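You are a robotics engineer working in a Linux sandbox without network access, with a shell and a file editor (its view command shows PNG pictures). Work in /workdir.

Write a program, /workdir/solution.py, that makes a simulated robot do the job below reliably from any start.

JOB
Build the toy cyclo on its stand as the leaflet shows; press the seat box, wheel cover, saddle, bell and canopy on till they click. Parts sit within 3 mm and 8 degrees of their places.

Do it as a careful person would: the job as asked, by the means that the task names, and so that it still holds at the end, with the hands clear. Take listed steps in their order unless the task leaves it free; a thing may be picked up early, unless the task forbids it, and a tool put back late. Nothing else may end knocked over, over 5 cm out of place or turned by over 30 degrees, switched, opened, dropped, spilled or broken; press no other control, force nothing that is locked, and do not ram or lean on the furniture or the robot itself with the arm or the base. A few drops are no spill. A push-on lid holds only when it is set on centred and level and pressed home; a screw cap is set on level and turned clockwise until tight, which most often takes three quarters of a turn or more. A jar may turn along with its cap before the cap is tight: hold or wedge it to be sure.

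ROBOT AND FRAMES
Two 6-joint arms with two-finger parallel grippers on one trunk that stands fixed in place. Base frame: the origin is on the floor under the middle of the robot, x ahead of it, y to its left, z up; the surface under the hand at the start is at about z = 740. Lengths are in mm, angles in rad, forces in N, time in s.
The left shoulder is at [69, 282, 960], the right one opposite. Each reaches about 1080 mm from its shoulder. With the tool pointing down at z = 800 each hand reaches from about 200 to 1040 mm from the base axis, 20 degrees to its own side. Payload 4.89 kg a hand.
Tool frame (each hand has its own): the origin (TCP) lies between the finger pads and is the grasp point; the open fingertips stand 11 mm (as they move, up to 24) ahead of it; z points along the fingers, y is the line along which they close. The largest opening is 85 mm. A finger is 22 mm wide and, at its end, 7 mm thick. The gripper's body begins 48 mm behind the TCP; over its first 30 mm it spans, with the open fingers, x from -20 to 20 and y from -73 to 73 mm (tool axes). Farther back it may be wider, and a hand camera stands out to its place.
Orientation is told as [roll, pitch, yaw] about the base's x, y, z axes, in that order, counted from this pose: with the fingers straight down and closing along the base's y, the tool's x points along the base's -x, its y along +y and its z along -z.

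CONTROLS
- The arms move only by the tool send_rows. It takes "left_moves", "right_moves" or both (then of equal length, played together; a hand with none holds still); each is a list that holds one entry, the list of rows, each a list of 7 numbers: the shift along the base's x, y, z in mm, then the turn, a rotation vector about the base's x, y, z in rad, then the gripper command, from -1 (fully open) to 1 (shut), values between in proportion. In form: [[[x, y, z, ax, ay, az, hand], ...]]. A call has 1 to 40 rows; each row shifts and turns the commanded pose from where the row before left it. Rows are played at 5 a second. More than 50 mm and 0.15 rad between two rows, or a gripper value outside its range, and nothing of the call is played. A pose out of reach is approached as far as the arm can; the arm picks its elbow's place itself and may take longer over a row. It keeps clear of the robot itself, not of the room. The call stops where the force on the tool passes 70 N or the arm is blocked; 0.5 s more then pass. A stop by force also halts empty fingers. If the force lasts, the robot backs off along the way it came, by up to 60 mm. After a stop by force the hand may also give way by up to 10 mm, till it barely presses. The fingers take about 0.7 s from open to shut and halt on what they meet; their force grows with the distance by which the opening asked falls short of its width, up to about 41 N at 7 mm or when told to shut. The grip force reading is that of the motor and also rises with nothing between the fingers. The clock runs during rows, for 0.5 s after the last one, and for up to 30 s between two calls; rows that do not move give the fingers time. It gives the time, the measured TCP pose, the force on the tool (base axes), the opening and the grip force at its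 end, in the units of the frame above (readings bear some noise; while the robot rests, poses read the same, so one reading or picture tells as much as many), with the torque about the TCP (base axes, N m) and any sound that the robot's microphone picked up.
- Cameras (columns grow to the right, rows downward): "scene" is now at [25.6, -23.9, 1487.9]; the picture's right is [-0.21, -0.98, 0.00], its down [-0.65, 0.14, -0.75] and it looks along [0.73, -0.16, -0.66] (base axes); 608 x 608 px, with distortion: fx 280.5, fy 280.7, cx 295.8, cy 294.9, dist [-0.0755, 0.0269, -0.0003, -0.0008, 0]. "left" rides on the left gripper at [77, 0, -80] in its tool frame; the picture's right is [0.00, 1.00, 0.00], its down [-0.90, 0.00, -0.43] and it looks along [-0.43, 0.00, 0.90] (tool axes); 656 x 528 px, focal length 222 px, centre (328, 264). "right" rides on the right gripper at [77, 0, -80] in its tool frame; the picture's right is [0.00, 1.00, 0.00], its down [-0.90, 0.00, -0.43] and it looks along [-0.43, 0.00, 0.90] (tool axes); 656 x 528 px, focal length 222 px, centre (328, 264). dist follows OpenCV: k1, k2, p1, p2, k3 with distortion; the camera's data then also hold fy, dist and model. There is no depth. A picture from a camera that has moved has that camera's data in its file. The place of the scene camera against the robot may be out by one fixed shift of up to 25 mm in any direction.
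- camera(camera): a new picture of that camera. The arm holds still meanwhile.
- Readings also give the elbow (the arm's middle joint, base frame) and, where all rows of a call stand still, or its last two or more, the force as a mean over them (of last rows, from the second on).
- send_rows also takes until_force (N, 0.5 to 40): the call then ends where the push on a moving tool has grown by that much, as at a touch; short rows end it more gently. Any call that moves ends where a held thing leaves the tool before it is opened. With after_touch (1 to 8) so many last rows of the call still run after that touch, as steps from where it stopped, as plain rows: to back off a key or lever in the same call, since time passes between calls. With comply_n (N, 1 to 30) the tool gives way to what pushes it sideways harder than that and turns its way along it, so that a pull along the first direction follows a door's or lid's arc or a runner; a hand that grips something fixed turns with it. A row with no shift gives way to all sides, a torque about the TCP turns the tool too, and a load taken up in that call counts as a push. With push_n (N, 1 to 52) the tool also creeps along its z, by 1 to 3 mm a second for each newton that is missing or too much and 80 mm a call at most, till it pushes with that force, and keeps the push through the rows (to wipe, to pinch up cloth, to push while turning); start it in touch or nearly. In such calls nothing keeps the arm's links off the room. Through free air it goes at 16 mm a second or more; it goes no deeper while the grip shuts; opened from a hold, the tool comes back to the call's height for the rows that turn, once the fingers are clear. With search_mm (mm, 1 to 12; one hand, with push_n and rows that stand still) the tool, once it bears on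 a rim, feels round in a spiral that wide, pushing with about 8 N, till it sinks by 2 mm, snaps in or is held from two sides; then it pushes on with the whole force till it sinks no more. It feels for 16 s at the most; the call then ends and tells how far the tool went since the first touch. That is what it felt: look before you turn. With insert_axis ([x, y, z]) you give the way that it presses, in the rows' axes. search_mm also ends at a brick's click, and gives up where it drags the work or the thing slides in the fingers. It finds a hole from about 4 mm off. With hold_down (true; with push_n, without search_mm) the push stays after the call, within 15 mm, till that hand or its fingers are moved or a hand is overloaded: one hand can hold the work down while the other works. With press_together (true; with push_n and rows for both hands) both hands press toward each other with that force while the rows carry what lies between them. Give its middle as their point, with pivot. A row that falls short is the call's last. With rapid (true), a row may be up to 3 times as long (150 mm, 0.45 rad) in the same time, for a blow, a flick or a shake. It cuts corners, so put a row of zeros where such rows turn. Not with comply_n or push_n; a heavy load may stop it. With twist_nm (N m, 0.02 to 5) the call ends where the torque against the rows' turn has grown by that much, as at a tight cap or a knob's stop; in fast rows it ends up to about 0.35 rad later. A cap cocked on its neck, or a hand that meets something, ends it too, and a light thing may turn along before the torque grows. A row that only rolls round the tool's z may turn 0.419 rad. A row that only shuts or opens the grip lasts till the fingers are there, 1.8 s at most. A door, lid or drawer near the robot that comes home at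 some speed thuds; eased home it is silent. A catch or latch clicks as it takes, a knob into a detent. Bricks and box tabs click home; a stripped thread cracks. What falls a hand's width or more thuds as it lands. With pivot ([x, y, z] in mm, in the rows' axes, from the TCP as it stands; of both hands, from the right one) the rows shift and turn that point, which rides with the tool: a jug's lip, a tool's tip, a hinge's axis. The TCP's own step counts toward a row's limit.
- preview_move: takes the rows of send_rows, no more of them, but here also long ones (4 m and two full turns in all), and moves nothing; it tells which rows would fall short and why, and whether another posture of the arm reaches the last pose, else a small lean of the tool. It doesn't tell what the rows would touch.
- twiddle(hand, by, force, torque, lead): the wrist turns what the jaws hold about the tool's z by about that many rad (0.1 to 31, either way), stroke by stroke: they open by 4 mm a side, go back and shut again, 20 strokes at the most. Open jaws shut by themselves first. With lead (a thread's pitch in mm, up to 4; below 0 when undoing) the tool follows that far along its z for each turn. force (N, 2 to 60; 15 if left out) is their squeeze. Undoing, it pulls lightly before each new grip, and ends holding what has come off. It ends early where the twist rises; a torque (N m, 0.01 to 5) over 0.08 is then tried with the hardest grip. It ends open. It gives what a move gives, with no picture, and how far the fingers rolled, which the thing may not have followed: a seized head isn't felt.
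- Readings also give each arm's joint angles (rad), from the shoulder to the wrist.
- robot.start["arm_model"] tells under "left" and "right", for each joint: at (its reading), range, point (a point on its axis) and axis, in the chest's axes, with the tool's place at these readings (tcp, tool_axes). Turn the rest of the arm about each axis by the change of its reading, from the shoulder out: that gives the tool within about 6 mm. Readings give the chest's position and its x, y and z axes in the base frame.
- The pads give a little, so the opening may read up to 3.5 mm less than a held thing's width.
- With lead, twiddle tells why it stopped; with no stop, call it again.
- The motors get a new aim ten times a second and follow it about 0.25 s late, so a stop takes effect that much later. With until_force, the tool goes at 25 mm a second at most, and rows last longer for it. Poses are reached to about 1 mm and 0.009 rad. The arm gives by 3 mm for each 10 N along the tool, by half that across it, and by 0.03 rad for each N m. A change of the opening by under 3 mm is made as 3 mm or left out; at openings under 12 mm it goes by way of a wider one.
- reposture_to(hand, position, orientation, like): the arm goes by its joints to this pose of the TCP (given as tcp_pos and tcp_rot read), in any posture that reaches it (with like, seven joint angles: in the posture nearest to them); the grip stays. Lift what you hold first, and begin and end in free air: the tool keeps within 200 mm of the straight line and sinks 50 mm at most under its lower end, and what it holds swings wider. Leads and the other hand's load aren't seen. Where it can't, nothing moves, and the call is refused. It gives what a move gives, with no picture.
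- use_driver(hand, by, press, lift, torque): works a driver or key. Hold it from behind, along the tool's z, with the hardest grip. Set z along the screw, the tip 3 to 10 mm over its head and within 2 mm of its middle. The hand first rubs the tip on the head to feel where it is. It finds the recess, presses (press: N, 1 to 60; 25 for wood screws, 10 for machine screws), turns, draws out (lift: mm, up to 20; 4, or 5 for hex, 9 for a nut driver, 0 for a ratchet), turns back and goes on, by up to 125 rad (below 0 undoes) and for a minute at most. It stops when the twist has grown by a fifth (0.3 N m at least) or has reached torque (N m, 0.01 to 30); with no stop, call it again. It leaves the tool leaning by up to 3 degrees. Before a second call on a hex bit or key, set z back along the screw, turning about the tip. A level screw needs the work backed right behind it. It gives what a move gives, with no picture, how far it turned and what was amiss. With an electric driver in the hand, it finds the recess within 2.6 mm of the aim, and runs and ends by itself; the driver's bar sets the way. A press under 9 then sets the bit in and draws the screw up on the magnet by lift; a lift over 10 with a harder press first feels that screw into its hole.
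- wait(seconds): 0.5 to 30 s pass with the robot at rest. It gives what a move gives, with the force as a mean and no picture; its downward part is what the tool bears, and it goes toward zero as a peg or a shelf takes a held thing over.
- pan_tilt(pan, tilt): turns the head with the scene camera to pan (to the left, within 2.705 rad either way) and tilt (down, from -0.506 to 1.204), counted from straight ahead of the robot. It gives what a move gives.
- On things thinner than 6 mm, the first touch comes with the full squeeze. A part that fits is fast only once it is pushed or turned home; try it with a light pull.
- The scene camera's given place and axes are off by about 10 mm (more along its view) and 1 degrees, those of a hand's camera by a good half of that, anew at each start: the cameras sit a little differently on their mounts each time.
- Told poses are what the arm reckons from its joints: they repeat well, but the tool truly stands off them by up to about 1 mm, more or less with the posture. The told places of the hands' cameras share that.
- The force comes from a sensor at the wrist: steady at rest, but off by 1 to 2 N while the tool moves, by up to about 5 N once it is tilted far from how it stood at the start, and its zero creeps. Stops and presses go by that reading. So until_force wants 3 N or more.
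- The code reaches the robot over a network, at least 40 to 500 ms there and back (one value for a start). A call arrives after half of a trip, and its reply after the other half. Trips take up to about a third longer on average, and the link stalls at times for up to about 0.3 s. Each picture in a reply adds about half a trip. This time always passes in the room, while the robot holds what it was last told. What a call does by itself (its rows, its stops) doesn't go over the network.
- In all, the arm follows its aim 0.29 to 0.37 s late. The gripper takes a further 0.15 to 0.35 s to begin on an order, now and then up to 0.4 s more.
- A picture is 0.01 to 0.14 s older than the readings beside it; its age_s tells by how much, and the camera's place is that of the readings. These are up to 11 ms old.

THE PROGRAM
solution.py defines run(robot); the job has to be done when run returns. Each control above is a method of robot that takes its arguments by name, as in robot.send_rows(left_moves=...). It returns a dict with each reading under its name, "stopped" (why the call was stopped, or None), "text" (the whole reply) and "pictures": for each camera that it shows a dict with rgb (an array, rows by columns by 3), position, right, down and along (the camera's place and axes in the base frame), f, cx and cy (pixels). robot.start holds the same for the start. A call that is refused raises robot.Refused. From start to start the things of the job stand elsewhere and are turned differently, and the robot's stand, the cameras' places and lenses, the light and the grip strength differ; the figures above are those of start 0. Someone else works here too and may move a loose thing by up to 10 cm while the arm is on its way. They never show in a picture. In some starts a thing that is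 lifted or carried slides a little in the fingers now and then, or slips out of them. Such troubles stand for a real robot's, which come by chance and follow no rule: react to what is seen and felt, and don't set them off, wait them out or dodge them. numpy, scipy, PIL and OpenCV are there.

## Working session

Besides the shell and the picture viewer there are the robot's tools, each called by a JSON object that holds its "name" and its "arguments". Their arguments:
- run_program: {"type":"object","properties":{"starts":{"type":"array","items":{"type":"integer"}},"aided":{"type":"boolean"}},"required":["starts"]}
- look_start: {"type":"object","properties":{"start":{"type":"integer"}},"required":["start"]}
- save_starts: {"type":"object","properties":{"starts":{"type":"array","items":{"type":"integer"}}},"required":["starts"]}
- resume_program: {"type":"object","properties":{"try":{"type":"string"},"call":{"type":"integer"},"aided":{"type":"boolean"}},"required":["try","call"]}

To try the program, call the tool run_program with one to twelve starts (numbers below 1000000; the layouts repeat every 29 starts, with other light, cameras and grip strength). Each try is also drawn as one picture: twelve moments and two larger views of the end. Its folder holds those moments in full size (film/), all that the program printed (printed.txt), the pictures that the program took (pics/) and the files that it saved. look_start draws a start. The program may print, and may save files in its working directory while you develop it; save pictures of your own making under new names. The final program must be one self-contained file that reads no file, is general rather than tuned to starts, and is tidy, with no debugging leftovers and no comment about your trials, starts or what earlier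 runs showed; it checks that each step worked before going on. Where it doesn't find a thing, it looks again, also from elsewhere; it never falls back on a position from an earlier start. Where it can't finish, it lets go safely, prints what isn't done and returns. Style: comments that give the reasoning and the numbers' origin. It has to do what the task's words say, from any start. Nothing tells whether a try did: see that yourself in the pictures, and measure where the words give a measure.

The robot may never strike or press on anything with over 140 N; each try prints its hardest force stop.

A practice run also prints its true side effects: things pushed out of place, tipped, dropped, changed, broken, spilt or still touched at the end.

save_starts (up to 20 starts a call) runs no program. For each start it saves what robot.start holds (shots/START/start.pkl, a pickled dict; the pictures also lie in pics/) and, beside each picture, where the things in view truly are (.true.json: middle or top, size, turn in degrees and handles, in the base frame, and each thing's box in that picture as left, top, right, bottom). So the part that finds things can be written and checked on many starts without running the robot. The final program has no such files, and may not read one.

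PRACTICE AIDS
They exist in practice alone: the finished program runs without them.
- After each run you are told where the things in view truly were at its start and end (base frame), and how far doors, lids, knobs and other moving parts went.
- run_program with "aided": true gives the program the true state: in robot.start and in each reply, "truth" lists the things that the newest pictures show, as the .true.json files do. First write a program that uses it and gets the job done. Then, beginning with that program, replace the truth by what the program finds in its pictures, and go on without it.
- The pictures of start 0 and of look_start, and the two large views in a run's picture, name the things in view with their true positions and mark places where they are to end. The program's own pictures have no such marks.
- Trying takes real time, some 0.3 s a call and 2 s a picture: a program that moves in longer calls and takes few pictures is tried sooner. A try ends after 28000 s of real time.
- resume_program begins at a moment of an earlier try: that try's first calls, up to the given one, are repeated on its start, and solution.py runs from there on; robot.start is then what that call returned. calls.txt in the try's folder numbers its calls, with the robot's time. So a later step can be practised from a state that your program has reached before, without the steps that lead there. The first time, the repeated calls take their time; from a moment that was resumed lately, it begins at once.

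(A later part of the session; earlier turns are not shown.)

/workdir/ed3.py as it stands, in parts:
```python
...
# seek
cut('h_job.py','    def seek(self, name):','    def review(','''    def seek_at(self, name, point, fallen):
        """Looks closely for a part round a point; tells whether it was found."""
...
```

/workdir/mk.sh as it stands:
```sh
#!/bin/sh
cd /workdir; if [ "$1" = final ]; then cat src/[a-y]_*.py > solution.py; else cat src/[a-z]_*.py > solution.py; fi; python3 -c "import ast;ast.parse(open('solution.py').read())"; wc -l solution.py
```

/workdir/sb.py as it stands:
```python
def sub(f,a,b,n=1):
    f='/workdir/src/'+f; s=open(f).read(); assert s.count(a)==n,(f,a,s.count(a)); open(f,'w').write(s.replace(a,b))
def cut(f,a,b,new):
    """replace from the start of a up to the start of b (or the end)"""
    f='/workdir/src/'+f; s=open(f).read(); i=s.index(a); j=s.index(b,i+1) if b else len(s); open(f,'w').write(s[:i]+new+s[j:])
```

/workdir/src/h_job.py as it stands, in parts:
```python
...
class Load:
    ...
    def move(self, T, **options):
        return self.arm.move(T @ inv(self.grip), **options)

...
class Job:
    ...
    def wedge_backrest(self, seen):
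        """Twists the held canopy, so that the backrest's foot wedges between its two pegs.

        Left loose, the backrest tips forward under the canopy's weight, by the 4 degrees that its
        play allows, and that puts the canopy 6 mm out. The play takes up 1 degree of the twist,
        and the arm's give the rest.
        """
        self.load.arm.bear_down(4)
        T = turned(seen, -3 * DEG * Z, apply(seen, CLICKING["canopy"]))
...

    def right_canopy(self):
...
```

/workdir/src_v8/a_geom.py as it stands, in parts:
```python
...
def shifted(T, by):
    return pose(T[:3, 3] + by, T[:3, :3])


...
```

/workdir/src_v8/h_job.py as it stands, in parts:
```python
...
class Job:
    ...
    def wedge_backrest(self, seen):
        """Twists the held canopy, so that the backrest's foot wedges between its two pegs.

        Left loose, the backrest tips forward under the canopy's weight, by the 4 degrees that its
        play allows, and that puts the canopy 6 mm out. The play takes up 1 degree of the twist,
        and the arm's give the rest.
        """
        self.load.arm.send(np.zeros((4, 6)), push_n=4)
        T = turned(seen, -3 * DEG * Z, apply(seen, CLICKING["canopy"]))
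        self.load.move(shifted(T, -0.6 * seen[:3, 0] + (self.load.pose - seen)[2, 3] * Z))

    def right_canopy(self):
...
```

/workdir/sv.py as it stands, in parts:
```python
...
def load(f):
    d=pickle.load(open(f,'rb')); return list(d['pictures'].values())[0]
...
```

{"name": "resume_program", "arguments": {"try": "039_start98", "call": 689, "aided": true}}

```text
start 98: the program ran to its end; ended at 1750 s after 64 calls; force stops 0; side effects: none; picture: runs/042_start98/film.png
truly, at the start (base frame, mm): cyclo frame middle [668.0, 25.0, 753.0], turned -123.0 degrees; front wheel pair middle [915.0, 224.0, 786.0], turned -90.0 degrees; pedal crank middle [725.0, 226.0, 786.0], turned -90.0 degrees; single wheel middle [810.0, 226.0, 786.0], turned -90.0 degrees; footrest middle [944.0, -23.0, 760.0], turned -26.0 degrees; handlebar middle [931.0, -517.0, 784.0], turned -95.0 degrees; seat pad middle [675.0, -307.0, 748.0], turned 87.0 degrees; backrest middle [978.0, -328.0, 784.0], turned 17.0 degrees; seat box middle [894.0, -399.0, 759.0], turned -49.0 degrees; wheel cover middle [901.0, -133.0, 761.0], turned -169.0 degrees; saddle middle [873.0, -674.0, 753.0], turned 84.0 degrees; bell middle [716.0, -577.0, 748.0], turned -137.0 degrees; canopy middle [966.0, 89.0, 749.0], turned -4.0 degrees
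truly, at the end (base frame, mm): cyclo frame middle [770.0, -145.0, 797.0], turned -90.0 degrees; front wheel pair middle [770.0, -68.0, 795.0], turned -90.0 degrees; pedal crank middle [770.0, -173.0, 795.0], turned 87.0 degrees; single wheel middle [769.0, -263.0, 795.0], turned -90.0 degrees; footrest middle [770.0, -7.0, 820.0], turned -90.0 degrees; handlebar middle [770.0, -130.0, 844.0], turned -90.0 degrees; seat pad middle [770.0, -62.0, 836.0], turned 179.0 degrees; backrest middle [770.0, -94.0, 872.0], turned -92.0 degrees; seat box middle [770.0, -70.0, 819.0], turned -91.0 degrees; wheel cover middle [770.0, -263.0, 821.0], turned -90.0 degrees; saddle middle [770.0, -171.0, 834.0], turned -89.0 degrees; bell middle [770.0, -130.0, 888.0], turned 98.0 degrees; canopy middle [772.0, -63.0, 918.0], turned -92.0 degrees
   HEARD 695 snap 
   [705] seat canopy [-0.81  1.04 -0.69] [-0.41 -0.11 -0.71] sup 0.96/309
built 707 [('cyclo frame', [770.0, -145.0, 797.0], 0), ('wheel cover', [770.0, -263.0, 821.0], 0), ('seat box', [770.0, -70.0, 819.0], 0), ('backrest', [770.0, -94.0, 872.0], 1), ('canopy', [771.0, -62.0, 917.0], 1)]
lifted 717 [('cyclo frame', [773.0, -144.0, 803.0], 3), ('wheel cover', [775.0, -261.0, 834.0], 3), ('seat box', [771.0, -69.0, 821.0], 3), ('backrest', [772.0, -89.0, 876.0], 5), ('canopy', [772.0, -54.0, 918.0], 5)]
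frame: the cyclo's rear was off its post
   [731] seat canopy [-5.51  0.45 -1.55] [-0.12 -4.19 -0.22] sup 0.96/321
   [737] seat canopy [-6.09  0.13 -2.98] [-0.87 -4.2  -0.84] sup 0.95/340
   [747] seat canopy [-1.39  0.77 -1.69] [-0.87  0.25 -1.72] sup 0.95/351
   [750] seat canopy [-0.34  0.74 -0.4 ] [-0.41  0.25 -0.64] sup 0.96/306
again 752 [('cyclo frame', [770.0, -145.0, 797.0], 0), ('wheel cover', [770.0, -263.0, 821.0], 0), ('seat box', [770.0, -70.0, 819.0], 0), ('backrest', [770.0, -94.0, 872.0], 0), ('canopy', [772.0, -63.0, 918.0], 0)]
The cyclo is built.
calls 753 sim 1750s real 160s off: ['canopy [1.8 0.3 0.2] tilt 0']
```

```bash
cd /workdir && python3 - <<'E'
from sb import *
sub('h_job.py', """        self.load.move(shifted(T, -0.6 * seen[:3, 0] + (self.load.pose - seen)[2, 3] * Z))
""", """        # Half a millimetre forward and aside keeps the canopy's middle where it belongs.
        self.load.move(shifted(T, seen[:3, :3] @ (-0.6, -0.5, 0) + (self.load.pose - seen)[2, 3] * Z))
""")
E
./mk.sh; df -h /workdir | tail -1; du -sh runs
```

```text
2254 solution.py
/dev/vda        252G  2.4G   79G   3% /
874M	runs
```

{"name": "run_program", "arguments": {"starts": [103,104,105,106,107,108,109,110,111,112,113,114], "aided": true}}

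```text
start 103: the program ran to its end; ended at 985 s after 442 calls; force stops 0; side effects: none; picture: runs/043_start103/film.png
truly, at the start (base frame, mm): cyclo frame middle [347.0, 132.0, 753.0], turned 105.0 degrees; front wheel pair middle [715.0, 324.0, 786.0], turned -90.0 degrees; pedal crank middle [525.0, 326.0, 786.0], turned -90.0 degrees; single wheel middle [610.0, 326.0, 786.0], turned -90.0 degrees; footrest middle [791.0, 91.0, 760.0], turned -171.0 degrees; handlebar middle [717.0, -410.0, 784.0], turned -101.0 degrees; seat pad middle [511.0, -431.0, 748.0], turned -93.0 degrees; backrest middle [431.0, -304.0, 784.0], turned 66.0 degrees; seat box middle [524.0, -331.0, 759.0], turned 174.0 degrees; wheel cover middle [723.0, -306.0, 761.0], turned -29.0 degrees; saddle middle [630.0, -529.0, 753.0], turned 46.0 degrees; bell middle [366.0, -183.0, 748.0], turned -71.0 degrees; canopy middle [740.0, -191.0, 749.0], turned 121.0 degrees
truly, at the end (base frame, mm): cyclo frame middle [570.0, -45.0, 797.0], turned -90.0 degrees; front wheel pair middle [571.0, 31.0, 795.0], turned -90.0 degrees; pedal crank middle [570.0, -73.0, 795.0], turned -90.0 degrees; single wheel middle [569.0, -163.0, 795.0], turned -90.0 degrees; footrest middle [571.0, 93.0, 820.0], turned -90.0 degrees; handlebar middle [570.0, -31.0, 844.0], turned -90.0 degrees; seat pad middle [570.0, 38.0, 837.0], turned -91.0 degrees; backrest middle [570.0, 5.0, 873.0], turned -92.0 degrees; seat box middle [570.0, 30.0, 819.0], turned -90.0 degrees; wheel cover middle [569.0, -163.0, 821.0], turned 90.0 degrees; saddle middle [570.0, -71.0, 834.0], turned -91.0 degrees; bell middle [570.0, -31.0, 888.0], turned -177.0 degrees; canopy middle [571.0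, 37.0, 918.0], turned -91.0 degrees
 1.4 at [ 511. -430.] (0.2s)
[290] handlebar: right FINAL w=19.8 open 40/40 tilt 0/0 cost 2.1 at [ 717. -410.] (0.2s)
   STOP 300 stopped in row 3 (right hand): the held thing left the tool; the commanded pose is now the measured  [ 716.4 -410.1  740. ] [ 0.   0.3 78.8]
handlebar: stopped in row 3 (right hand): the held thing left the tool; the commanded pose is now the measured one
   [309] find handlebar (3 views, 4t, 3s) area 0.34 edges 0.68/371 [ 714.6 -409.7  740.2] [   0.     0.1 -103. ] mid [ 715. -410.  785.] {'centre': [715.0, -410.0, 784.0], 'yaw': -103.0, 'tilt': 0}
[309] handlebar: right FINAL w=19.8 open 40/40 tilt 0/0 cost 2.1 at [ 715. -410.] (0.2s)
   STOP 319 stopped in row 5 (right hand): the held thing left the tool; the commanded pose is now the measured  [ 714.8 -409.1  769. ] [   0.     0.1 -102.7]
handlebar: stopped in row 5 (right hand): the held thing left the tool; the commanded pose is now the measured one
   [328] find handlebar (3 views, 4t, 3s) area 0.64 edges 0.67/326 [ 711.6 -408.1  749.2] [-64.6  -0.3  78.8] mid [ 672. -400.  768.] {'centre': [672.0, -401.0, 768.0], 'yaw': -101.0, 'tilt': 64}
[328] handlebar: right via [380. -50. 740.] [0. 0. 0.] w=19.8 open 40/40 tilt 35/30 cost 3.7 at [ 712. -408.] (1.2s)
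   [340] SLID [-0.38 -0.11  1.41] [0.02 0.94 0.  ] shift [ 0.04 -0.78  0.29] sup 0.55/23 0.68/46 0.30/-20 0.68/46 0.26/-28 0.29/-21 of 166
[344] handlebar: right FINAL w=19.8 open 40/40 tilt 0/0 cost 2.8 at [380. -50.] (0.7s)
   [347] find handlebar (1 views, 1, 0s) area 0.45 edges 0.68/156 [379.4 -46.5 740. ] [-0.  0.  0.] mid [379. -46. 785.] {'centre': [380.0, -47.0, 784.0], 'yaw': -180.0, 'tilt': 0}
handlebar: the handlebar lies otherwise than planned
[347] handlebar: right FINAL w=19.8 open 40/40 tilt 0/0 cost 2.8 at [379. -46.] (0.8s)
[365] bell: right FINAL w=17.9 open 38/38 tilt 0/0 cost 1.5 at [ 367. -184.] (5.0s)
   HEARD 390 snap 8
[391] backrest: right FINAL w=53.8 open 74/74 tilt 0/0 cost 0.9 at [ 432. -301.] (0.1s)
[411] canopy: right FINAL w=53.8 open 74/74 tilt 0/0 cost 1.4 at [ 741. -191.] (0.1s)
   [422] SLID [-0.47 -0.04  3.45] [ 0.   -4.4  -0.03] shift [-0.36 -0.98  0.19] sup 0.62/108 0.78/202 0.78/200 0.77/197 0.90/230 0.37/-45 of 603
   HEARD 431 snap 22
   [436] seat canopy [-0.41  0.24 -0.07] [ 0.07 -0.19 -0.98] sup 0.96/541
   [439] seat canopy [-0.14  0.22  0.08] [-0.15 -0.   -0.31] sup 0.94/352
The cyclo is built.
calls 442 sim 985s real 1071s off: ['front wheel pair [ 0.4 -1.3  1. ] tilt 15']

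start 104: the program did not end by itself; ended at 29 s after 18 calls; force stops 0; side effects: none; picture: runs/043_start104/film.png
truly, at the start (base frame, mm): cyclo frame middle [545.0, 63.0, 753.0], turned -175.0 degrees; front wheel pair middle [715.0, 224.0, 786.0], turned -90.0 degrees; pedal crank middle [525.0, 226.0, 786.0], turned -90.0 degrees; single wheel middle [610.0, 226.0, 786.0], turned -90.0 degrees; footrest middle [709.0, -404.0, 760.0], turned 27.0 degrees; handlebar middle [504.0, -475.0, 784.0], turned -100.0 degrees; seat pad middle [685.0, -206.0, 748.0], turned 56.0 degrees; backrest middle [655.0, -581.0, 784.0], turned -142.0 degrees; seat box middle [442.0, -324.0, 759.0], turned 13.0 degrees; wheel cover middle [775.0, -245.0, 761.0], turned -86.0 degrees; saddle middle [542.0, -573.0, 753.0], turned -98.0 degrees; bell middle [500.0, -521.0, 748.0], turned -80.0 degrees; canopy middle [726.0, -95.0, 749.0], turned 47.0 degrees
truly, at the end (base frame, mm): cyclo frame middle [545.0, 63.0, 753.0], turned -175.0 degrees; front wheel pair middle [715.0, 224.0, 786.0], turned -90.0 degrees; pedal crank middle [525.0, 226.0, 786.0], turned -90.0 degrees; single wheel middle [610.0, 226.0, 786.0], turned -90.0 degrees; footrest middle [709.0, -404.0, 760.0], turned 27.0 degrees; handlebar middle [504.0, -475.0, 784.0], turned -100.0 degrees; seat pad middle [685.0, -206.0, 748.0], turned 56.0 degrees; backrest middle [655.0, -581.0, 784.0], turned -142.0 degrees; seat box middle [442.0, -324.0, 759.0], turned 13.0 degrees; wheel cover middle [775.0, -245.0, 761.0], turned -86.0 degrees; saddle middle [542.0, -573.0, 753.0], turned -98.0 degrees; bell middle [500.0, -521.0, 748.0], turned -80.0 degrees; canopy middle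 [726.0, -95.0, 749.0], turned 47.0 degrees

start 105: the program ran to its end; ended at 929 s after 464 calls; force stops 0; side effects: none; picture: runs/043_start105/film.png
truly, at the start (base frame, mm): cyclo frame middle [485.0, 64.0, 753.0], turned -150.0 degrees; front wheel pair middle [815.0, 275.0, 786.0], turned -90.0 degrees; pedal crank middle [625.0, 276.0, 786.0], turned -90.0 degrees; single wheel middle [710.0, 276.0, 786.0], turned -90.0 degrees; footrest middle [778.0, 132.0, 760.0], turned -10.0 degrees; handlebar middle [803.0, -437.0, 784.0], turned -88.0 degrees; seat pad middle [879.0, -49.0, 748.0], turned 165.0 degrees; backrest middle [760.0, -304.0, 784.0], turned -84.0 degrees; seat box middle [660.0, -606.0, 759.0], turned 52.0 degrees; wheel cover middle [511.0, -278.0, 761.0], turned -155.0 degrees; saddle middle [743.0, -382.0, 753.0], turned -88.0 degrees; bell middle [891.0, -338.0, 748.0], turned 9.0 degrees; canopy middle [862.0, -252.0, 749.0], turned 96.0 degrees
truly, at the end (base frame, mm): cyclo frame middle [670.0, -95.0, 797.0], turned -90.0 degrees; front wheel pair middle [671.0, -18.0, 795.0], turned -90.0 degrees; pedal crank middle [670.0, -123.0, 795.0], turned -90.0 degrees; single wheel middle [670.0, -213.0, 795.0], turned -90.0 degrees; footrest middle [670.0, 43.0, 820.0], turned -90.0 degrees; handlebar middle [671.0, -80.0, 844.0], turned 90.0 degrees; seat pad middle [671.0, -12.0, 837.0], turned 0.0 degrees; backrest middle [671.0, -45.0, 873.0], turned -91.0 degrees; seat box middle [670.0, -20.0, 819.0], turned -90.0 degrees; wheel cover middle [670.0, -213.0, 821.0], turned 90.0 degrees; saddle middle [670.0, -121.0, 834.0], turned -90.0 degrees; bell middle [671.0, -80.0, 888.0], turned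 -146.0 degrees; canopy middle [671.0, -13.0, 918.0], turned -91.0 degrees
pen 67/67 tilt 0/0 cost 1.0 at [ 510. -277.] (0.0s)
   HEARD 220 snap 30
[222] footrest: left FINAL w=53.6 open 74/74 tilt 0/0 cost 1.3 at [782. 131.] (0.1s)
   [233] grip [0.67 0.02 1.55] [-0.07  0.3   0.13] shift [ 0.25 -0.99  0.34] sup 0.85/23 of 78
   [238] touch 4 N at [-0.02 -0.43 11.59]
   [239] touch 6 N at [-0.02 -0.43 11.59]
   [246] touch 4 N at [ 0.25 -0.39 11.69]
   [247] touch 6 N at [ 0.3  -0.38 11.69]
   [254] touch 4 N at [ 0.23 -0.7  11.75]
   [255] touch 6 N at [ 0.23 -0.7  11.75]
   [262] touch 4 N at [ 0.68  1.01 10.64]
   [263] touch 6 N at [ 0.68  1.01 10.64]
   [270] touch 4 N at [ 0.04 -0.12  2.92]
[273] saddle: right via [ 480.  -247.8  740. ] [ 0.  0. 90.] w=43.2 open 63/63 tilt 46/45 cost 6.8 at [ 778. -384.] (0.2s)
   STOP 285 stopped in row 24 (right hand): the held thing left the tool; the commanded pose is now the measured [ 594.  -251.3  869.3] [ 20.1 -39.   33.6]
saddle: stopped in row 24 (right hand): the held thing left the tool; the commanded pose is now the measured one
   [294] find saddle (3 views, 6t, 3s) area 0.85 edges 0.73/264 [ 506.9 -245.8  753. ] [89.7 -8.9 68.5] mid [ 537. -260.  753.] {'centre': [538.0, -260.0, 753.0], 'yaw': 69.0, 'tilt': 90}
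[294] saddle: right via [ 527.8 -350.   740. ] [  0.   0. 180.] w=43.2 open 57/63 tilt 31/60 cost 8.0 at [ 507. -246.] (0.4s)
[311] saddle: right FINAL w=43.2 open 63/63 tilt 0/0 cost 0.9 at [ 528. -350.] (0.0s)
   HEARD 336 snap 12
[337] seat pad: right FINAL w=49.6 open 70/64 tilt 0/0 cost 1.3 at [880. -49.] (0.1s)
[357] handlebar: right FINAL w=19.8 open 40/40 tilt 0/0 cost 2.0 at [ 804. -437.] (0.3s)
   [375] touch 4 N at [-0.59  0.58  1.21]
[378] bell: right FINAL w=17.9 open 38/38 tilt 0/0 cost 1.5 at [ 892. -338.] (0.5s)
   [398] seat bell [-0.06  0.36  0.16] [-1.34  0.06 -0.48] sup 0.43/46
   HEARD 404 snap 12
[405] backrest: right FINAL w=53.8 open 74/74 tilt 0/0 cost 0.9 at [ 761. -307.] (0.1s)
[423] canopy: right FINAL w=53.8 open 74/74 tilt 0/0 cost 1.3 at [ 862. -253.] (0.1s)
   [435] grip [1.44 0.09 0.52] [-0.06 -0.47  0.07] shift [0.56 0.08 0.33] sup 0.71/164 0.77/198 0.77/199 0.77/197 0.78/227 0.41/-18 of 586
   [440] touch 4 N at [-0.46 -0.74  7.97]
   [441] touch 6 N at [-0.46  0.46  7.87]
   [448] touch 4 N at [0.25 0.74 7.1 ]
   HEARD 453 snap 22
   [458] seat canopy [ 0.01  0.42 -0.53] [ 0.21 -1.12 -1.11] sup 0.95/537
   [461] seat canopy [-0.58  0.6  -0.77] [-0.53  0.31 -0.08] sup 0.94/312
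The cyclo is built.
calls 464 sim 929s real 1026s off: []

start 106: the program ran to its end; ended at 963 s after 358 calls; force stops 0; side effects: none; picture: runs/043_start106/film.png
truly, at the start (base frame, mm): cyclo frame middle [425.0, 137.0, 753.0], turned 12.0 degrees; front wheel pair middle [715.0, 324.0, 786.0], turned -90.0 degrees; pedal crank middle [525.0, 326.0, 786.0], turned -90.0 degrees; single wheel middle [610.0, 326.0, 786.0], turned -90.0 degrees; footrest middle [869.0, -384.0, 760.0], turned -115.0 degrees; handlebar middle [681.0, -296.0, 784.0], turned -61.0 degrees; seat pad middle [425.0, -232.0, 748.0], turned 137.0 degrees; backrest middle [738.0, -446.0, 784.0], turned 151.0 degrees; seat box middle [598.0, -483.0, 759.0], turned -126.0 degrees; wheel cover middle [370.0, -83.0, 761.0], turned 173.0 degrees; saddle middle [525.0, -319.0, 753.0], turned 23.0 degrees; bell middle [647.0, -135.0, 748.0], turned -10.0 degrees; canopy middle [682.0, 93.0, 749.0], turned 77.0 degrees; leaflet middle [943.0, 10.0, 873.0], turned -84.0 degrees
truly, at the end (base frame, mm): cyclo frame middle [570.0, -44.0, 797.0], turned -90.0 degrees; front wheel pair middle [570.0, 32.0, 795.0], turned -90.0 degrees; pedal crank middle [570.0, -73.0, 795.0], turned -91.0 degrees; single wheel middle [569.0, -163.0, 795.0], turned -90.0 degrees; footrest middle [570.0, 93.0, 820.0], turned -90.0 degrees; handlebar middle [570.0, -30.0, 844.0], turned 90.0 degrees; seat pad middle [570.0, 38.0, 837.0], turned 179.0 degrees; backrest middle [570.0, 6.0, 873.0], turned -91.0 degrees; seat box middle [570.0, 30.0, 819.0], turned -90.0 degrees; wheel cover middle [569.0, -163.0, 821.0], turned -90.0 degrees; saddle middle [570.0, -71.0,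 834.0], turned -91.0 degrees; bell middle [570.0, -30.0, 888.0], turned -21.0 degrees; canopy middle [571.0, 38.0, 918.0], turned -91.0 degrees
   mounts ['[ 1.2 -2.8  5.5] [ 0.7 -0.5  0. ]', '[-0.  -3.7 -5.7] [0.5 0.3 0.8]'] stand [570.6  72.  740.1] [ -0.  -0. -90.]
[28] frame: left FINAL w=21.8 open 42/42 tilt 0/0 cost 1.5 at [351. 121.] (0.2s)
[48] front wheel pair: left FINAL w=9.3 open 29/29 tilt 0/0 cost 0.9 at [716. 324.] (0.2s)
[67] pedal crank: left FINAL w=36 open 56/56 tilt 0/0 cost 2.9 at [526. 325.] (2.1s)
[85] single wheel: left FINAL w=9.3 open 29/29 tilt 0/0 cost 1.7 at [611. 325.] (0.4s)
   [105] seat single wheel [-1.01  0.15  0.7 ] [ 0.79 -0.03  0.25] sup 0.40/70
[105] seat box: right FINAL w=67.6 open 85/82 tilt 0/0 cost 1.5 at [ 598. -483.] (0.1s)
   HEARD 132 snap 22
[133] wheel cover: right FINAL w=46.8 open 67/67 tilt 0/0 cost 1.0 at [371. -84.] (0.1s)
   HEARD 172 snap 22
[174] footrest: right FINAL w=53.6 open 74/74 tilt 0/0 cost 1.5 at [ 868. -388.] (0.1s)
[193] saddle: right via [ 527.8 -350.   740. ] [  0.   0. 180.] w=43.2 open 63/63 tilt 45/45 cost 6.7 at [ 514. -287.] (0.2s)
[210] saddle: right FINAL w=43.2 open 63/63 tilt 0/0 cost 0.9 at [ 528. -350.] (0.0s)
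   [226] touch 4 N at [ 0.39 -0.14  0.58]
   HEARD 237 snap 22
[238] seat pad: right FINAL w=49.6 open 70/64 tilt 0/0 cost 1.3 at [ 426. -232.] (0.2s)
[256] handlebar: right FINAL w=19.8 open 40/40 tilt 0/0 cost 2.0 at [ 682. -296.] (0.3s)
[278] bell: right FINAL w=17.9 open 25/38 tilt 0/0 cost 2.9 at [ 648. -134.] (1.9s)
   HEARD 304 snap 12
[305] backrest: right FINAL w=53.8 open 74/74 tilt 0/0 cost 0.9 at [ 737. -445.] (0.1s)
[326] canopy: left FINAL w=53.8 open 68/74 tilt 0/0 cost 1.6 at [683.  93.] (0.3s)
   HEARD 346 snap 16
   [351] seat canopy [-0.37 -0.08 -1.03] [-0.27 -0.36 -0.04] sup 0.95/366
   [355] seat canopy [-1.32  1.43 -1.2 ] [-0.22 -0.3  -0.05] sup 0.95/319
The cyclo is built.
calls 358 sim 963s real 1076s off: ['single wheel [-1.8 -0.   0.4] tilt 15', 'wheel cover [-1.8 -0.  -0.4] tilt 0']

start 107: the program did not end by itself; ended at 26 s after 18 calls; force stops 0; side effects: none; picture: runs/043_start107/film.png
truly, at the start (base frame, mm): cyclo frame middle [774.0, 221.0, 753.0], turned -1.0 degrees; front wheel pair middle [815.0, 324.0, 786.0], turned -90.0 degrees; pedal crank middle [625.0, 326.0, 786.0], turned -90.0 degrees; single wheel middle [710.0, 326.0, 786.0], turned -90.0 degrees; footrest middle [822.0, -316.0, 760.0], turned -152.0 degrees; handlebar middle [654.0, -391.0, 784.0], turned -96.0 degrees; seat pad middle [538.0, -468.0, 748.0], turned -92.0 degrees; backrest middle [613.0, -264.0, 784.0], turned -83.0 degrees; seat box middle [809.0, -96.0, 759.0], turned -87.0 degrees; wheel cover middle [565.0, -145.0, 761.0], turned -79.0 degrees; saddle middle [764.0, -467.0, 753.0], turned 120.0 degrees; bell middle [942.0, -414.0, 748.0], turned 39.0 degrees; canopy middle [543.0, 102.0, 749.0], turned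 -2.0 degrees
truly, at the end (base frame, mm): cyclo frame middle [774.0, 221.0, 753.0], turned -1.0 degrees; front wheel pair middle [815.0, 324.0, 786.0], turned -90.0 degrees; pedal crank middle [625.0, 326.0, 786.0], turned -90.0 degrees; single wheel middle [710.0, 326.0, 786.0], turned -90.0 degrees; footrest middle [822.0, -316.0, 760.0], turned -152.0 degrees; handlebar middle [654.0, -391.0, 784.0], turned -96.0 degrees; seat pad middle [538.0, -468.0, 748.0], turned -92.0 degrees; backrest middle [613.0, -264.0, 784.0], turned -83.0 degrees; seat box middle [809.0, -96.0, 759.0], turned -87.0 degrees; wheel cover middle [565.0, -145.0, 761.0], turned -79.0 degrees; saddle middle [764.0, -467.0, 753.0], turned 120.0 degrees; bell middle [942.0, -414.0, 748.0], turned 39.0 degrees; canopy middle [543.0, 102.0, 749.0], turned -2.0 degrees

start 108: the program did not end by itself; ended at 23 s after 18 calls; force stops 0; side effects: none; picture: runs/043_start108/film.png
truly, at the start (base frame, mm): cyclo frame middle [571.0, 41.0, 753.0], turned 43.0 degrees; front wheel pair middle [865.0, 275.0, 786.0], turned -90.0 degrees; pedal crank middle [675.0, 276.0, 786.0], turned -90.0 degrees; single wheel middle [760.0, 276.0, 786.0], turned -90.0 degrees; footrest middle [767.0, -377.0, 760.0], turned 87.0 degrees; handlebar middle [712.0, -519.0, 784.0], turned -62.0 degrees; seat pad middle [890.0, -363.0, 748.0], turned 8.0 degrees; backrest middle [562.0, -388.0, 784.0], turned 106.0 degrees; seat box middle [880.0, -194.0, 759.0], turned -12.0 degrees; wheel cover middle [663.0, -352.0, 761.0], turned 148.0 degrees; saddle middle [617.0, -206.0, 753.0], turned -28.0 degrees; bell middle [887.0, -464.0, 748.0], turned 49.0 degrees; canopy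 middle [868.0, -72.0, 749.0], turned 54.0 degrees
truly, at the end (base frame, mm): cyclo frame middle [571.0, 41.0, 753.0], turned 43.0 degrees; front wheel pair middle [865.0, 275.0, 786.0], turned -90.0 degrees; pedal crank middle [675.0, 276.0, 786.0], turned -90.0 degrees; single wheel middle [760.0, 276.0, 786.0], turned -90.0 degrees; footrest middle [767.0, -377.0, 760.0], turned 87.0 degrees; handlebar middle [712.0, -519.0, 784.0], turned -62.0 degrees; seat pad middle [890.0, -363.0, 748.0], turned 8.0 degrees; backrest middle [562.0, -388.0, 784.0], turned 106.0 degrees; seat box middle [880.0, -194.0, 759.0], turned -12.0 degrees; wheel cover middle [663.0, -352.0, 761.0], turned 148.0 degrees; saddle middle [617.0, -206.0, 753.0], turned -28.0 degrees; bell middle [887.0, -464.0, 748.0], turned 49.0 degrees; canopy middle [868.0, -72.0, 749.0], turned 54.0 degrees

start 109: the program ran to its end; ended at 876 s after 422 calls; force stops 0; side effects: none; picture: runs/043_start109/film.png
truly, at the start (base frame, mm): cyclo frame middle [925.0, 169.0, 753.0], turned 4.0 degrees; front wheel pair middle [965.0, 274.0, 786.0], turned -90.0 degrees; pedal crank middle [775.0, 276.0, 786.0], turned -90.0 degrees; single wheel middle [860.0, 276.0, 786.0], turned -90.0 degrees; footrest middle [648.0, -122.0, 760.0], turned 83.0 degrees; handlebar middle [810.0, -507.0, 784.0], turned -109.0 degrees; seat pad middle [743.0, -345.0, 748.0], turned -25.0 degrees; backrest middle [611.0, -198.0, 784.0], turned -1.0 degrees; seat box middle [939.0, -355.0, 759.0], turned 65.0 degrees; wheel cover middle [928.0, -212.0, 761.0], turned -95.0 degrees; saddle middle [931.0, -494.0, 753.0], turned 147.0 degrees; bell middle [985.0, -269.0, 748.0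], turned 175.0 degrees; canopy middle [934.0, 5.0, 749.0], turned 177.0 degrees
truly, at the end (base frame, mm): cyclo frame middle [820.0, -95.0, 797.0], turned -90.0 degrees; front wheel pair middle [819.0, -18.0, 795.0], turned -90.0 degrees; pedal crank middle [820.0, -123.0, 795.0], turned 90.0 degrees; single wheel middle [819.0, -213.0, 795.0], turned 90.0 degrees; footrest middle [820.0, 42.0, 820.0], turned -90.0 degrees; handlebar middle [820.0, -80.0, 844.0], turned 90.0 degrees; seat pad middle [820.0, -13.0, 836.0], turned -90.0 degrees; backrest middle [820.0, -45.0, 872.0], turned -91.0 degrees; seat box middle [820.0, -21.0, 819.0], turned -90.0 degrees; wheel cover middle [819.0, -213.0, 821.0], turned -90.0 degrees; saddle middle [820.0, -122.0, 834.0], turned -89.0 degrees; bell middle [820.0, -80.0, 888.0], turned -171.0 degrees; canopy middle [821.0, -13.0, 917.0], turned -92.0 degrees
 cost 1.3 at [ 929. -212.] (0.1s)
   [195] touch 4 N at [0.52 0.23 6.2 ]
   HEARD 213 snap 30
[215] footrest: right FINAL w=53.6 open 74/74 tilt 0/0 cost 1.4 at [ 649. -118.] (0.1s)
[236] saddle: right via [682.2 -91.4 749.9] [85.2  0.   0. ] w=37.8 open 58/58 tilt 12/12 cost 2.0 at [ 912. -521.] (0.5s)
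   STOP 247 stopped in row 11 (right hand): the held thing left the tool; the commanded pose is now the measured [ 911.4 -521.8  782.3] [ 90.8  -9.7 147.7]
saddle: stopped in row 11 (right hand): the held thing left the tool; the commanded pose is now the measured one
   [256] find saddle (3 views, 6t, 3s) area 0.89 edges 0.71/265 [ 992.3 -577.2  753.4] [-89.5  -9.5  42.8] mid [ 968. -554.  753.] {'centre': [967.0, -554.0, 753.0], 'yaw': 43.0, 'tilt': 90}
[256] saddle: right via [ 677.8 -125.   740. ] [  0.   0. 180.] w=43.2 open 63/63 tilt 31/60 cost 7.0 at [ 992. -577.] (0.3s)
[273] saddle: right FINAL w=43.2 open 63/63 tilt 0/0 cost 0.9 at [ 678. -125.] (0.1s)
   [276] find saddle (1 views, 1, 0s) area 0.86 edges 0.87/90 [ 676.7 -121.5  740. ] [ -0.   0. 180.] mid [ 679. -121.  774.] {'centre': [679.0, -121.0, 774.0], 'yaw': 180.0, 'tilt': 0}
saddle: the saddle lies otherwise than planned
[276] saddle: right FINAL w=43.2 open 63/63 tilt 0/0 cost 0.9 at [ 677. -121.] (0.1s)
   HEARD 302 snap 16
[303] seat pad: right FINAL w=49.6 open 70/64 tilt 0/0 cost 1.3 at [ 743. -344.] (0.1s)
   [314] SLID [-0.16 -0.14  5.62] [ 0.09 -0.29  0.02] shift [-0.52 -0.57  0.13] sup 0.45/-7 0.93/38 0.93/41 0.93/42 0.74/19 0.77/21 of 91
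[322] handlebar: right FINAL w=19.8 open 40/40 tilt 0/0 cost 2.1 at [ 811. -507.] (0.2s)
   [334] SLID [-0.09  0.12  5.99] [ 0.03 -0.35 -0.  ] shift [-0.68 -0.61 -0.24] sup 0.41/-3 0.72/54 0.72/55 0.72/55 0.39/-5 0.29/-16 of 144
[342] bell: right FINAL w=17.9 open 38/38 tilt 8/7 cost 2.4 at [ 985. -268.] (0.4s)
   HEARD 369 snap 16
[370] backrest: right FINAL w=53.8 open 74/74 tilt 0/0 cost 0.9 at [ 614. -198.] (0.1s)
[389] canopy: right FINAL w=53.8 open 74/74 tilt 0/0 cost 1.3 at [680.   0.] (0.1s)
   HEARD 411 snap 30
   [416] seat canopy [-0.47  0.3  -1.21] [-0.61 -0.28 -0.16] sup 0.95/354
   [419] seat canopy [-1.01  0.86 -1.07] [-0.47 -0.09 -0.44] sup 0.95/305
The cyclo is built.
calls 422 sim 876s real 1001s off: ['front wheel pair [-1.5 -0.6  0.4] tilt 45', 'seat box [-0.5 -1.6  0. ] tilt 0', 'wheel cover [-1.4 -0.6 -0.5] tilt 0', 'footrest [-0.5 -1.6  0.2] tilt 0', 'saddle [-0.5 -1.8  0.1] tilt 0', 'seat pad [-0.5 -1.6 -0.5] tilt 0']

start 110: the program ran to its end; ended at 468 s after 201 calls; force stops 0; side effects: none; picture: runs/043_start110/film.png
truly, at the start (base frame, mm): cyclo frame middle [551.0, 203.0, 753.0], turned 18.0 degrees; front wheel pair middle [765.0, 374.0, 786.0], turned -90.0 degrees; pedal crank middle [575.0, 376.0, 786.0], turned -90.0 degrees; single wheel middle [660.0, 376.0, 786.0], turned -90.0 degrees; footrest middle [766.0, -102.0, 760.0], turned 104.0 degrees; handlebar middle [610.0, -263.0, 784.0], turned -108.0 degrees; seat pad middle [620.0, -421.0, 748.0], turned 0.0 degrees; backrest middle [799.0, -331.0, 784.0], turned -141.0 degrees; seat box middle [467.0, -376.0, 759.0], turned 109.0 degrees; wheel cover middle [497.0, -142.0, 761.0], turned 76.0 degrees; saddle middle [426.0, -267.0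, 753.0], turned -78.0 degrees; bell middle [699.0, -327.0, 748.0], turned 54.0 degrees; canopy middle [752.0, 185.0, 749.0], turned 92.0 degrees
truly, at the end (base frame, mm): cyclo frame middle [620.0, 5.0, 797.0], turned -90.0 degrees; front wheel pair middle [621.0, 81.0, 795.0], turned -90.0 degrees; pedal crank middle [620.0, -23.0, 795.0], turned -90.0 degrees; single wheel middle [620.0, -113.0, 795.0], turned -90.0 degrees; footrest middle [620.0, 143.0, 820.0], turned -90.0 degrees; handlebar middle [610.0, -263.0, 784.0], turned -108.0 degrees; seat pad middle [620.0, -421.0, 748.0], turned 0.0 degrees; backrest middle [799.0, -331.0, 784.0], turned -141.0 degrees; seat box middle [620.0, 80.0, 819.0], turned -90.0 degrees; wheel cover middle [620.0, -113.0, 821.0], turned 90.0 degrees; saddle middle [426.0, -267.0, 753.0], turned -78.0 degrees; bell middle [699.0, -327.0, 748.0], turned 54.0 degrees; canopy middle [752.0, 185.0, 749.0], turned 92.0 degrees
at [ 459. -262.] (0.9s)
saddle: no free way for the left arm
[200] saddle: left via [430.   77.2 740. ] [ 0.  0. 90.] w=43.2 open 63/63 tilt 45/45 cost 7.4 at [ 459. -262.] (1.0s)
saddle: no free way for the left arm
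[200] saddle: left via [430.   77.2 740. ] [ 0.  0. 90.] w=43.2 open 63/63 tilt 45/45 cost 7.4 at [ 459. -262.] (1.0s)
saddle: no free way for the left arm
[200] saddle: left via [430.   77.2 740. ] [ 0.  0. 90.] w=43.2 open 63/63 tilt 45/45 cost 7.4 at [ 459. -262.] (1.0s)
saddle: no free way for the left arm
[200] saddle: left via [430.   77.2 740. ] [ 0.  0. 90.] w=43.2 open 63/63 tilt 45/45 cost 7.4 at [ 459. -262.] (1.0s)
saddle: no free way for the left arm
[200] saddle: left via [430.   77.2 740. ] [ 0.  0. 90.] w=43.2 open 63/63 tilt 45/45 cost 7.4 at [ 459. -262.] (0.9s)
saddle: no free way for the left arm
[200] saddle: left via [430.   77.2 740. ] [ 0.  0. 90.] w=43.2 open 63/63 tilt 45/45 cost 7.4 at [ 459. -262.] (0.9s)
saddle: no free way for the left arm
[200] saddle: left via [430.   77.2 740. ] [ 0.  0. 90.] w=43.2 open 63/63 tilt 45/45 cost 7.4 at [ 459. -262.] (0.9s)
saddle: no free way for the left arm
[200] saddle: left via [430.   77.2 740. ] [ 0.  0. 90.] w=43.2 open 63/63 tilt 45/45 cost 7.4 at [ 459. -262.] (0.9s)
saddle: no free way for the left arm
[200] saddle: left via [430.   77.2 740. ] [ 0.  0. 90.] w=43.2 open 63/63 tilt 45/45 cost 7.4 at [ 459. -262.] (0.9s)
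saddle: no free way for the left arm
[200] saddle: left via [430.   77.2 740. ] [ 0.  0. 90.] w=43.2 open 63/63 tilt 45/45 cost 7.4 at [ 459. -262.] (0.9s)
saddle: no free way for the left arm
[200] saddle: left via [430.   77.2 740. ] [ 0.  0. 90.] w=43.2 open 63/63 tilt 45/45 cost 7.4 at [ 459. -262.] (0.9s)
saddle: no free way for the left arm
[200] saddle: left via [430.   77.2 740. ] [ 0.  0. 90.] w=43.2 open 63/63 tilt 45/45 cost 7.4 at [ 459. -262.] (0.9s)
saddle: no free way for the left arm
[200] saddle: left via [430.   77.2 740. ] [ 0.  0. 90.] w=43.2 open 63/63 tilt 45/45 cost 7.4 at [ 459. -262.] (0.9s)
saddle: no free way for the left arm
gave up on the saddle
Not done: saddle, seat pad, handlebar, bell, backrest, canopy.
calls 201 sim 468s real 607s off: ['front wheel pair [ 1.4 -0.9  0.2] tilt 15', 'saddle [-193.5 -246.1  -81.1] tilt 90', 'seat pad [   0.4 -508.9  -88.7] tilt 0', 'handlebar [  -9.5 -282.9  -60.9] tilt 0', 'bell [  79.5 -346.9 -140.5] tilt 0', 'backrest [ 179.4 -386.4  -88.9] tilt 0', 'canopy [ 132.5   98.  -168.8] tilt 0']

start 111: the program ran to its end; ended at 800 s after 385 calls; force stops 0; side effects: none; picture: runs/043_start111/film.png
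truly, at the start (base frame, mm): cyclo frame middle [551.0, 155.0, 753.0], turned 172.0 degrees; front wheel pair middle [815.0, 275.0, 786.0], turned -90.0 degrees; pedal crank middle [625.0, 276.0, 786.0], turned -90.0 degrees; single wheel middle [710.0, 276.0, 786.0], turned -90.0 degrees; footrest middle [828.0, -343.0, 760.0], turned -12.0 degrees; handlebar middle [762.0, -418.0, 784.0], turned -81.0 degrees; seat pad middle [810.0, -487.0, 748.0], turned 107.0 degrees; backrest middle [483.0, -269.0, 784.0], turned 12.0 degrees; seat box middle [555.0, -171.0, 759.0], turned 80.0 degrees; wheel cover middle [731.0, -339.0, 761.0], turned 91.0 degrees; saddle middle [542.0, -501.0, 753.0], turned -1.0 degrees; bell middle [661.0, -604.0, 748.0], turned 154.0 degrees; canopy middle [794.0, -5.0, 749.0], turned -93.0 degrees
truly, at the end (base frame, mm): cyclo frame middle [670.0, -94.0, 797.0], turned -90.0 degrees; front wheel pair middle [671.0, -18.0, 795.0], turned -90.0 degrees; pedal crank middle [670.0, -122.0, 795.0], turned -91.0 degrees; single wheel middle [670.0, -213.0, 795.0], turned -90.0 degrees; footrest middle [671.0, 44.0, 820.0], turned -90.0 degrees; handlebar middle [670.0, -79.0, 844.0], turned -91.0 degrees; seat pad middle [670.0, -11.0, 837.0], turned 90.0 degrees; backrest middle [670.0, -44.0, 873.0], turned -91.0 degrees; seat box middle [670.0, -20.0, 819.0], turned -90.0 degrees; wheel cover middle [669.0, -213.0, 821.0], turned -91.0 degrees; saddle middle [670.0, -121.0, 834.0], turned -91.0 degrees; bell middle [670.0, -79.0, 888.0], turned -27.0 degrees; canopy middle [671.0, -13.0, 918.0], turned -92.0 degrees
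  [18] find backrest (8 views, 6, 11s) area 0.85 edges 0.18/367 [ 562.1 -136.   750.7] [151.1 -88.  -73. ] mid [ 553. -180.  747.] {'centre': [483.0, -269.0, 784.0], 'yaw': 12.0, 'tilt': 0}
   mounts ['[-1.1  3.4  0.3] [-0.4 -0.3 -0.2]', '[ 2.  -3.3 -6.1] [0.3 0.  0.1]'] stand [669.5  21.6 739.9] [  0.  -0. -90.]
[46] canopy: right via [480.   0. 740.] [0. 0. 0.] w=53.8 open 68/74 tilt 0/0 cost 1.1 at [793.  -6.] (0.3s)
[63] frame: left FINAL w=21.8 open 42/42 tilt 0/0 cost 1.6 at [627. 144.] (0.3s)
[84] front wheel pair: left FINAL w=9.3 open 29/29 tilt 0/0 cost 1.0 at [815. 273.] (0.4s)
[103] pedal crank: left FINAL w=36 open 56/56 tilt 0/0 cost 3.0 at [625. 275.] (2.8s)
[121] single wheel: left FINAL w=9.3 open 29/29 tilt 0/0 cost 1.8 at [710. 275.] (0.4s)
   [141] seat single wheel [-0.24 -0.04 -0.76] [1.4  0.01 0.38] sup 0.40/146
[141] seat box: right FINAL w=67.6 open 85/82 tilt 0/0 cost 1.4 at [ 554. -172.] (0.3s)
   HEARD 167 snap 12
[168] wheel cover: right FINAL w=46.8 open 67/67 tilt 0/0 cost 1.0 at [ 731. -340.] (0.0s)
   HEARD 207 snap 30
[209] footrest: right FINAL w=53.6 open 59/74 tilt 0/0 cost 2.5 at [ 831. -345.] (0.3s)
[228] saddle: right via [ 505.  -122.8  740. ] [ 0.  0. 90.] w=43.2 open 63/63 tilt 31/60 cost 7.2 at [ 543. -467.] (0.4s)
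   [241] SLID [-1.44  0.19 -1.12] [ 0.08 -3.23 -0.26] shift [ 0.18 -0.37 -0.16] sup 0.63/17 0.84/54 0.84/54 0.84/54 0.37/-20 0.32/-21 of 101
[245] saddle: right FINAL w=43.2 open 63/63 tilt 0/0 cost 0.9 at [ 505. -123.] (0.1s)
   [261] touch 4 N at [ 0.23 -0.23  6.58]
   HEARD 270 snap 8
[271] seat pad: right FINAL w=49.6 open 70/64 tilt 0/0 cost 1.3 at [ 810. -488.] (0.1s)
   [287] touch 4 N at [ 0.55 -0.42  8.24]
[291] handlebar: right FINAL w=19.8 open 40/40 tilt 0/0 cost 2.0 at [ 761. -418.] (0.3s)
[311] bell: right FINAL w=17.9 open 38/38 tilt 0/0 cost 1.5 at [ 660. -604.] (1.2s)
   HEARD 335 snap 8
[336] backrest: right FINAL w=53.8 open 74/74 tilt 0/0 cost 0.9 at [ 485. -269.] (0.1s)
[355] canopy: right FINAL w=53.8 open 74/74 tilt 0/0 cost 1.3 at [480.   0.] (0.1s)
   HEARD 374 snap 16
   [379] seat canopy [ 0.45  0.32 -0.73] [ 0.18 -0.25 -1.41] sup 0.96/419
   [382] seat canopy [-0.38  0.99 -0.82] [-0.5   0.31 -0.54] sup 0.94/312
The cyclo is built.
calls 385 sim 800s real 909s off: ['front wheel pair [1.5 0.4 0.6] tilt 15', 'pedal crank [0.6 1.4 0.5] tilt 15', 'footrest [1.5 1.4 0.3] tilt 0', 'seat pad [0.6 1.4 0.6] tilt 0', 'handlebar [ 0.6  1.4 -0.6] tilt 0', 'canopy [1.6 0.3 0.5] tilt 0']

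start 112: the program ran to its end; ended at 498 s after 199 calls; force stops 0; side effects: none; picture: runs/043_start112/film.png
truly, at the start (base frame, mm): cyclo frame middle [714.0, 210.0, 753.0], turned -167.0 degrees; front wheel pair middle [865.0, 374.0, 786.0], turned -90.0 degrees; pedal crank middle [675.0, 376.0, 786.0], turned -90.0 degrees; single wheel middle [760.0, 376.0, 786.0], turned -90.0 degrees; footrest middle [925.0, 65.0, 760.0], turned 8.0 degrees; handlebar middle [904.0, -286.0, 784.0], turned -112.0 degrees; seat pad middle [810.0, -439.0, 748.0], turned 43.0 degrees; backrest middle [935.0, -159.0, 784.0], turned 136.0 degrees; seat box middle [841.0, -132.0, 759.0], turned 93.0 degrees; wheel cover middle [619.0, -180.0, 761.0], turned -45.0 degrees; saddle middle [529.0, -59.0, 753.0], turned 66.0 degrees; bell middle [813.0, -212.0, 748.0], turned 135.0 degrees; canopy middle [549.0, 57.0, 749.0], turned 87.0 degrees
truly, at the end (base frame, mm): cyclo frame middle [720.0, 6.0, 797.0], turned -90.0 degrees; front wheel pair middle [720.0, 82.0, 795.0], turned -90.0 degrees; pedal crank middle [720.0, -23.0, 795.0], turned -90.0 degrees; single wheel middle [719.0, -112.0, 795.0], turned -90.0 degrees; footrest middle [925.0, 65.0, 760.0], turned 8.0 degrees; handlebar middle [904.0, -286.0, 784.0], turned -112.0 degrees; seat pad middle [810.0, -439.0, 748.0], turned 43.0 degrees; backrest middle [935.0, -159.0, 784.0], turned 136.0 degrees; seat box middle [720.0, 80.0, 819.0], turned -90.0 degrees; wheel cover middle [719.0, -112.0, 823.0], turned 89.0 degrees; saddle middle [529.0, -59.0, 753.0], turned 66.0 degrees; bell middle [813.0, -212.0, 748.0], turned 135.0 degrees; canopy middle [549.0, 57.0, 749.0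], turned 87.0 degrees
   mounts ['[-1.5  4.2  5.2] [ 0.   0.1 -0. ]', '[ 3.2 -1.2 -2.9] [-0.6  0.1 -0.2]'] stand [719.3 121.9 740.3] [ -0.  -0. -90.]
[28] frame: left FINAL w=21.8 open 42/42 tilt 0/0 cost 1.4 at [788. 228.] (0.1s)
[47] front wheel pair: left FINAL w=9.3 open 29/29 tilt 0/0 cost 0.9 at [865. 374.] (0.5s)
[67] pedal crank: left FINAL w=36 open 56/56 tilt 1/0 cost 2.8 at [675. 375.] (1.7s)
   [81] grip [-0.28  0.35 -0.01] [-0.14 -0.08  0.02] shift [-0.49  0.34 -0.13] sup 0.42/-1 0.45/2 0.45/2 0.45/2 0.44/0 0.40/-7 of 109
[86] single wheel: left FINAL w=9.3 open 29/29 tilt 0/0 cost 1.6 at [760. 375.] (0.4s)
   [101] grip [-0.37 -0.09 -0.17] [ 0.05 -0.14 -0.16] shift [-0.46 -0.06  0.03] sup 0.39/-0 0.39/-0 0.38/-1 0.43/2 0.16/-12 0.16/-12 of 58
   [106] seat single wheel [-1.81 -0.05  1.  ] [0.16 0.07 0.16] sup 0.45/78
[106] seat box: right FINAL w=67.6 open 85/82 tilt 0/0 cost 1.6 at [ 840. -132.] (0.3s)
   [123] touch 4 N at [0.25 0.36 7.14]
   HEARD 134 snap 16
[135] wheel cover: right FINAL w=46.8 open 67/67 tilt 0/0 cost 1.3 at [ 619. -180.] (0.1s)
wheel cover: no free way for the left arm
wheel cover: no free way for the left arm
wheel cover: no free way for the left arm
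wheel cover: no free way for the left arm
wheel cover: no free way for the left arm
wheel cover: no free way for the left arm
wheel cover: no free way for the left arm
wheel cover: no free way for the left arm
wheel cover: no free way for the left arm
wheel cover: no free way for the left arm
wheel cover: no free way for the left arm
wheel cover: no free way for the left arm
wheel cover: no free way for the left arm
wheel cover: no free way for the left arm
wheel cover: no free way for the left arm
wheel cover: no free way for the left arm
wheel cover: no free way for the left arm
wheel cover: no free way for the left arm
wheel cover: no free way for the left arm
gave up on the wheel cover
no free way for the left arm
Not done: wheel cover, footrest, saddle, seat pad, handlebar, bell, backrest, canopy.
calls 199 sim 497s real 605s off: ['wheel cover [-0.3  1.1  1.4] tilt 0', 'footrest [205.6 -77.9 -60.1] tilt 0', 'saddle [-190.3  -38.1  -81.1] tilt 90', 'seat pad [  90.7 -526.9  -88.8] tilt 0', 'handlebar [ 184.7 -305.9  -61. ] tilt 0', 'bell [  93.7 -231.9 -140.6] tilt 0', 'backrest [ 215.7 -214.4  -89. ] tilt 0', 'canopy [-170.4  -29.9 -168.9] tilt 0']

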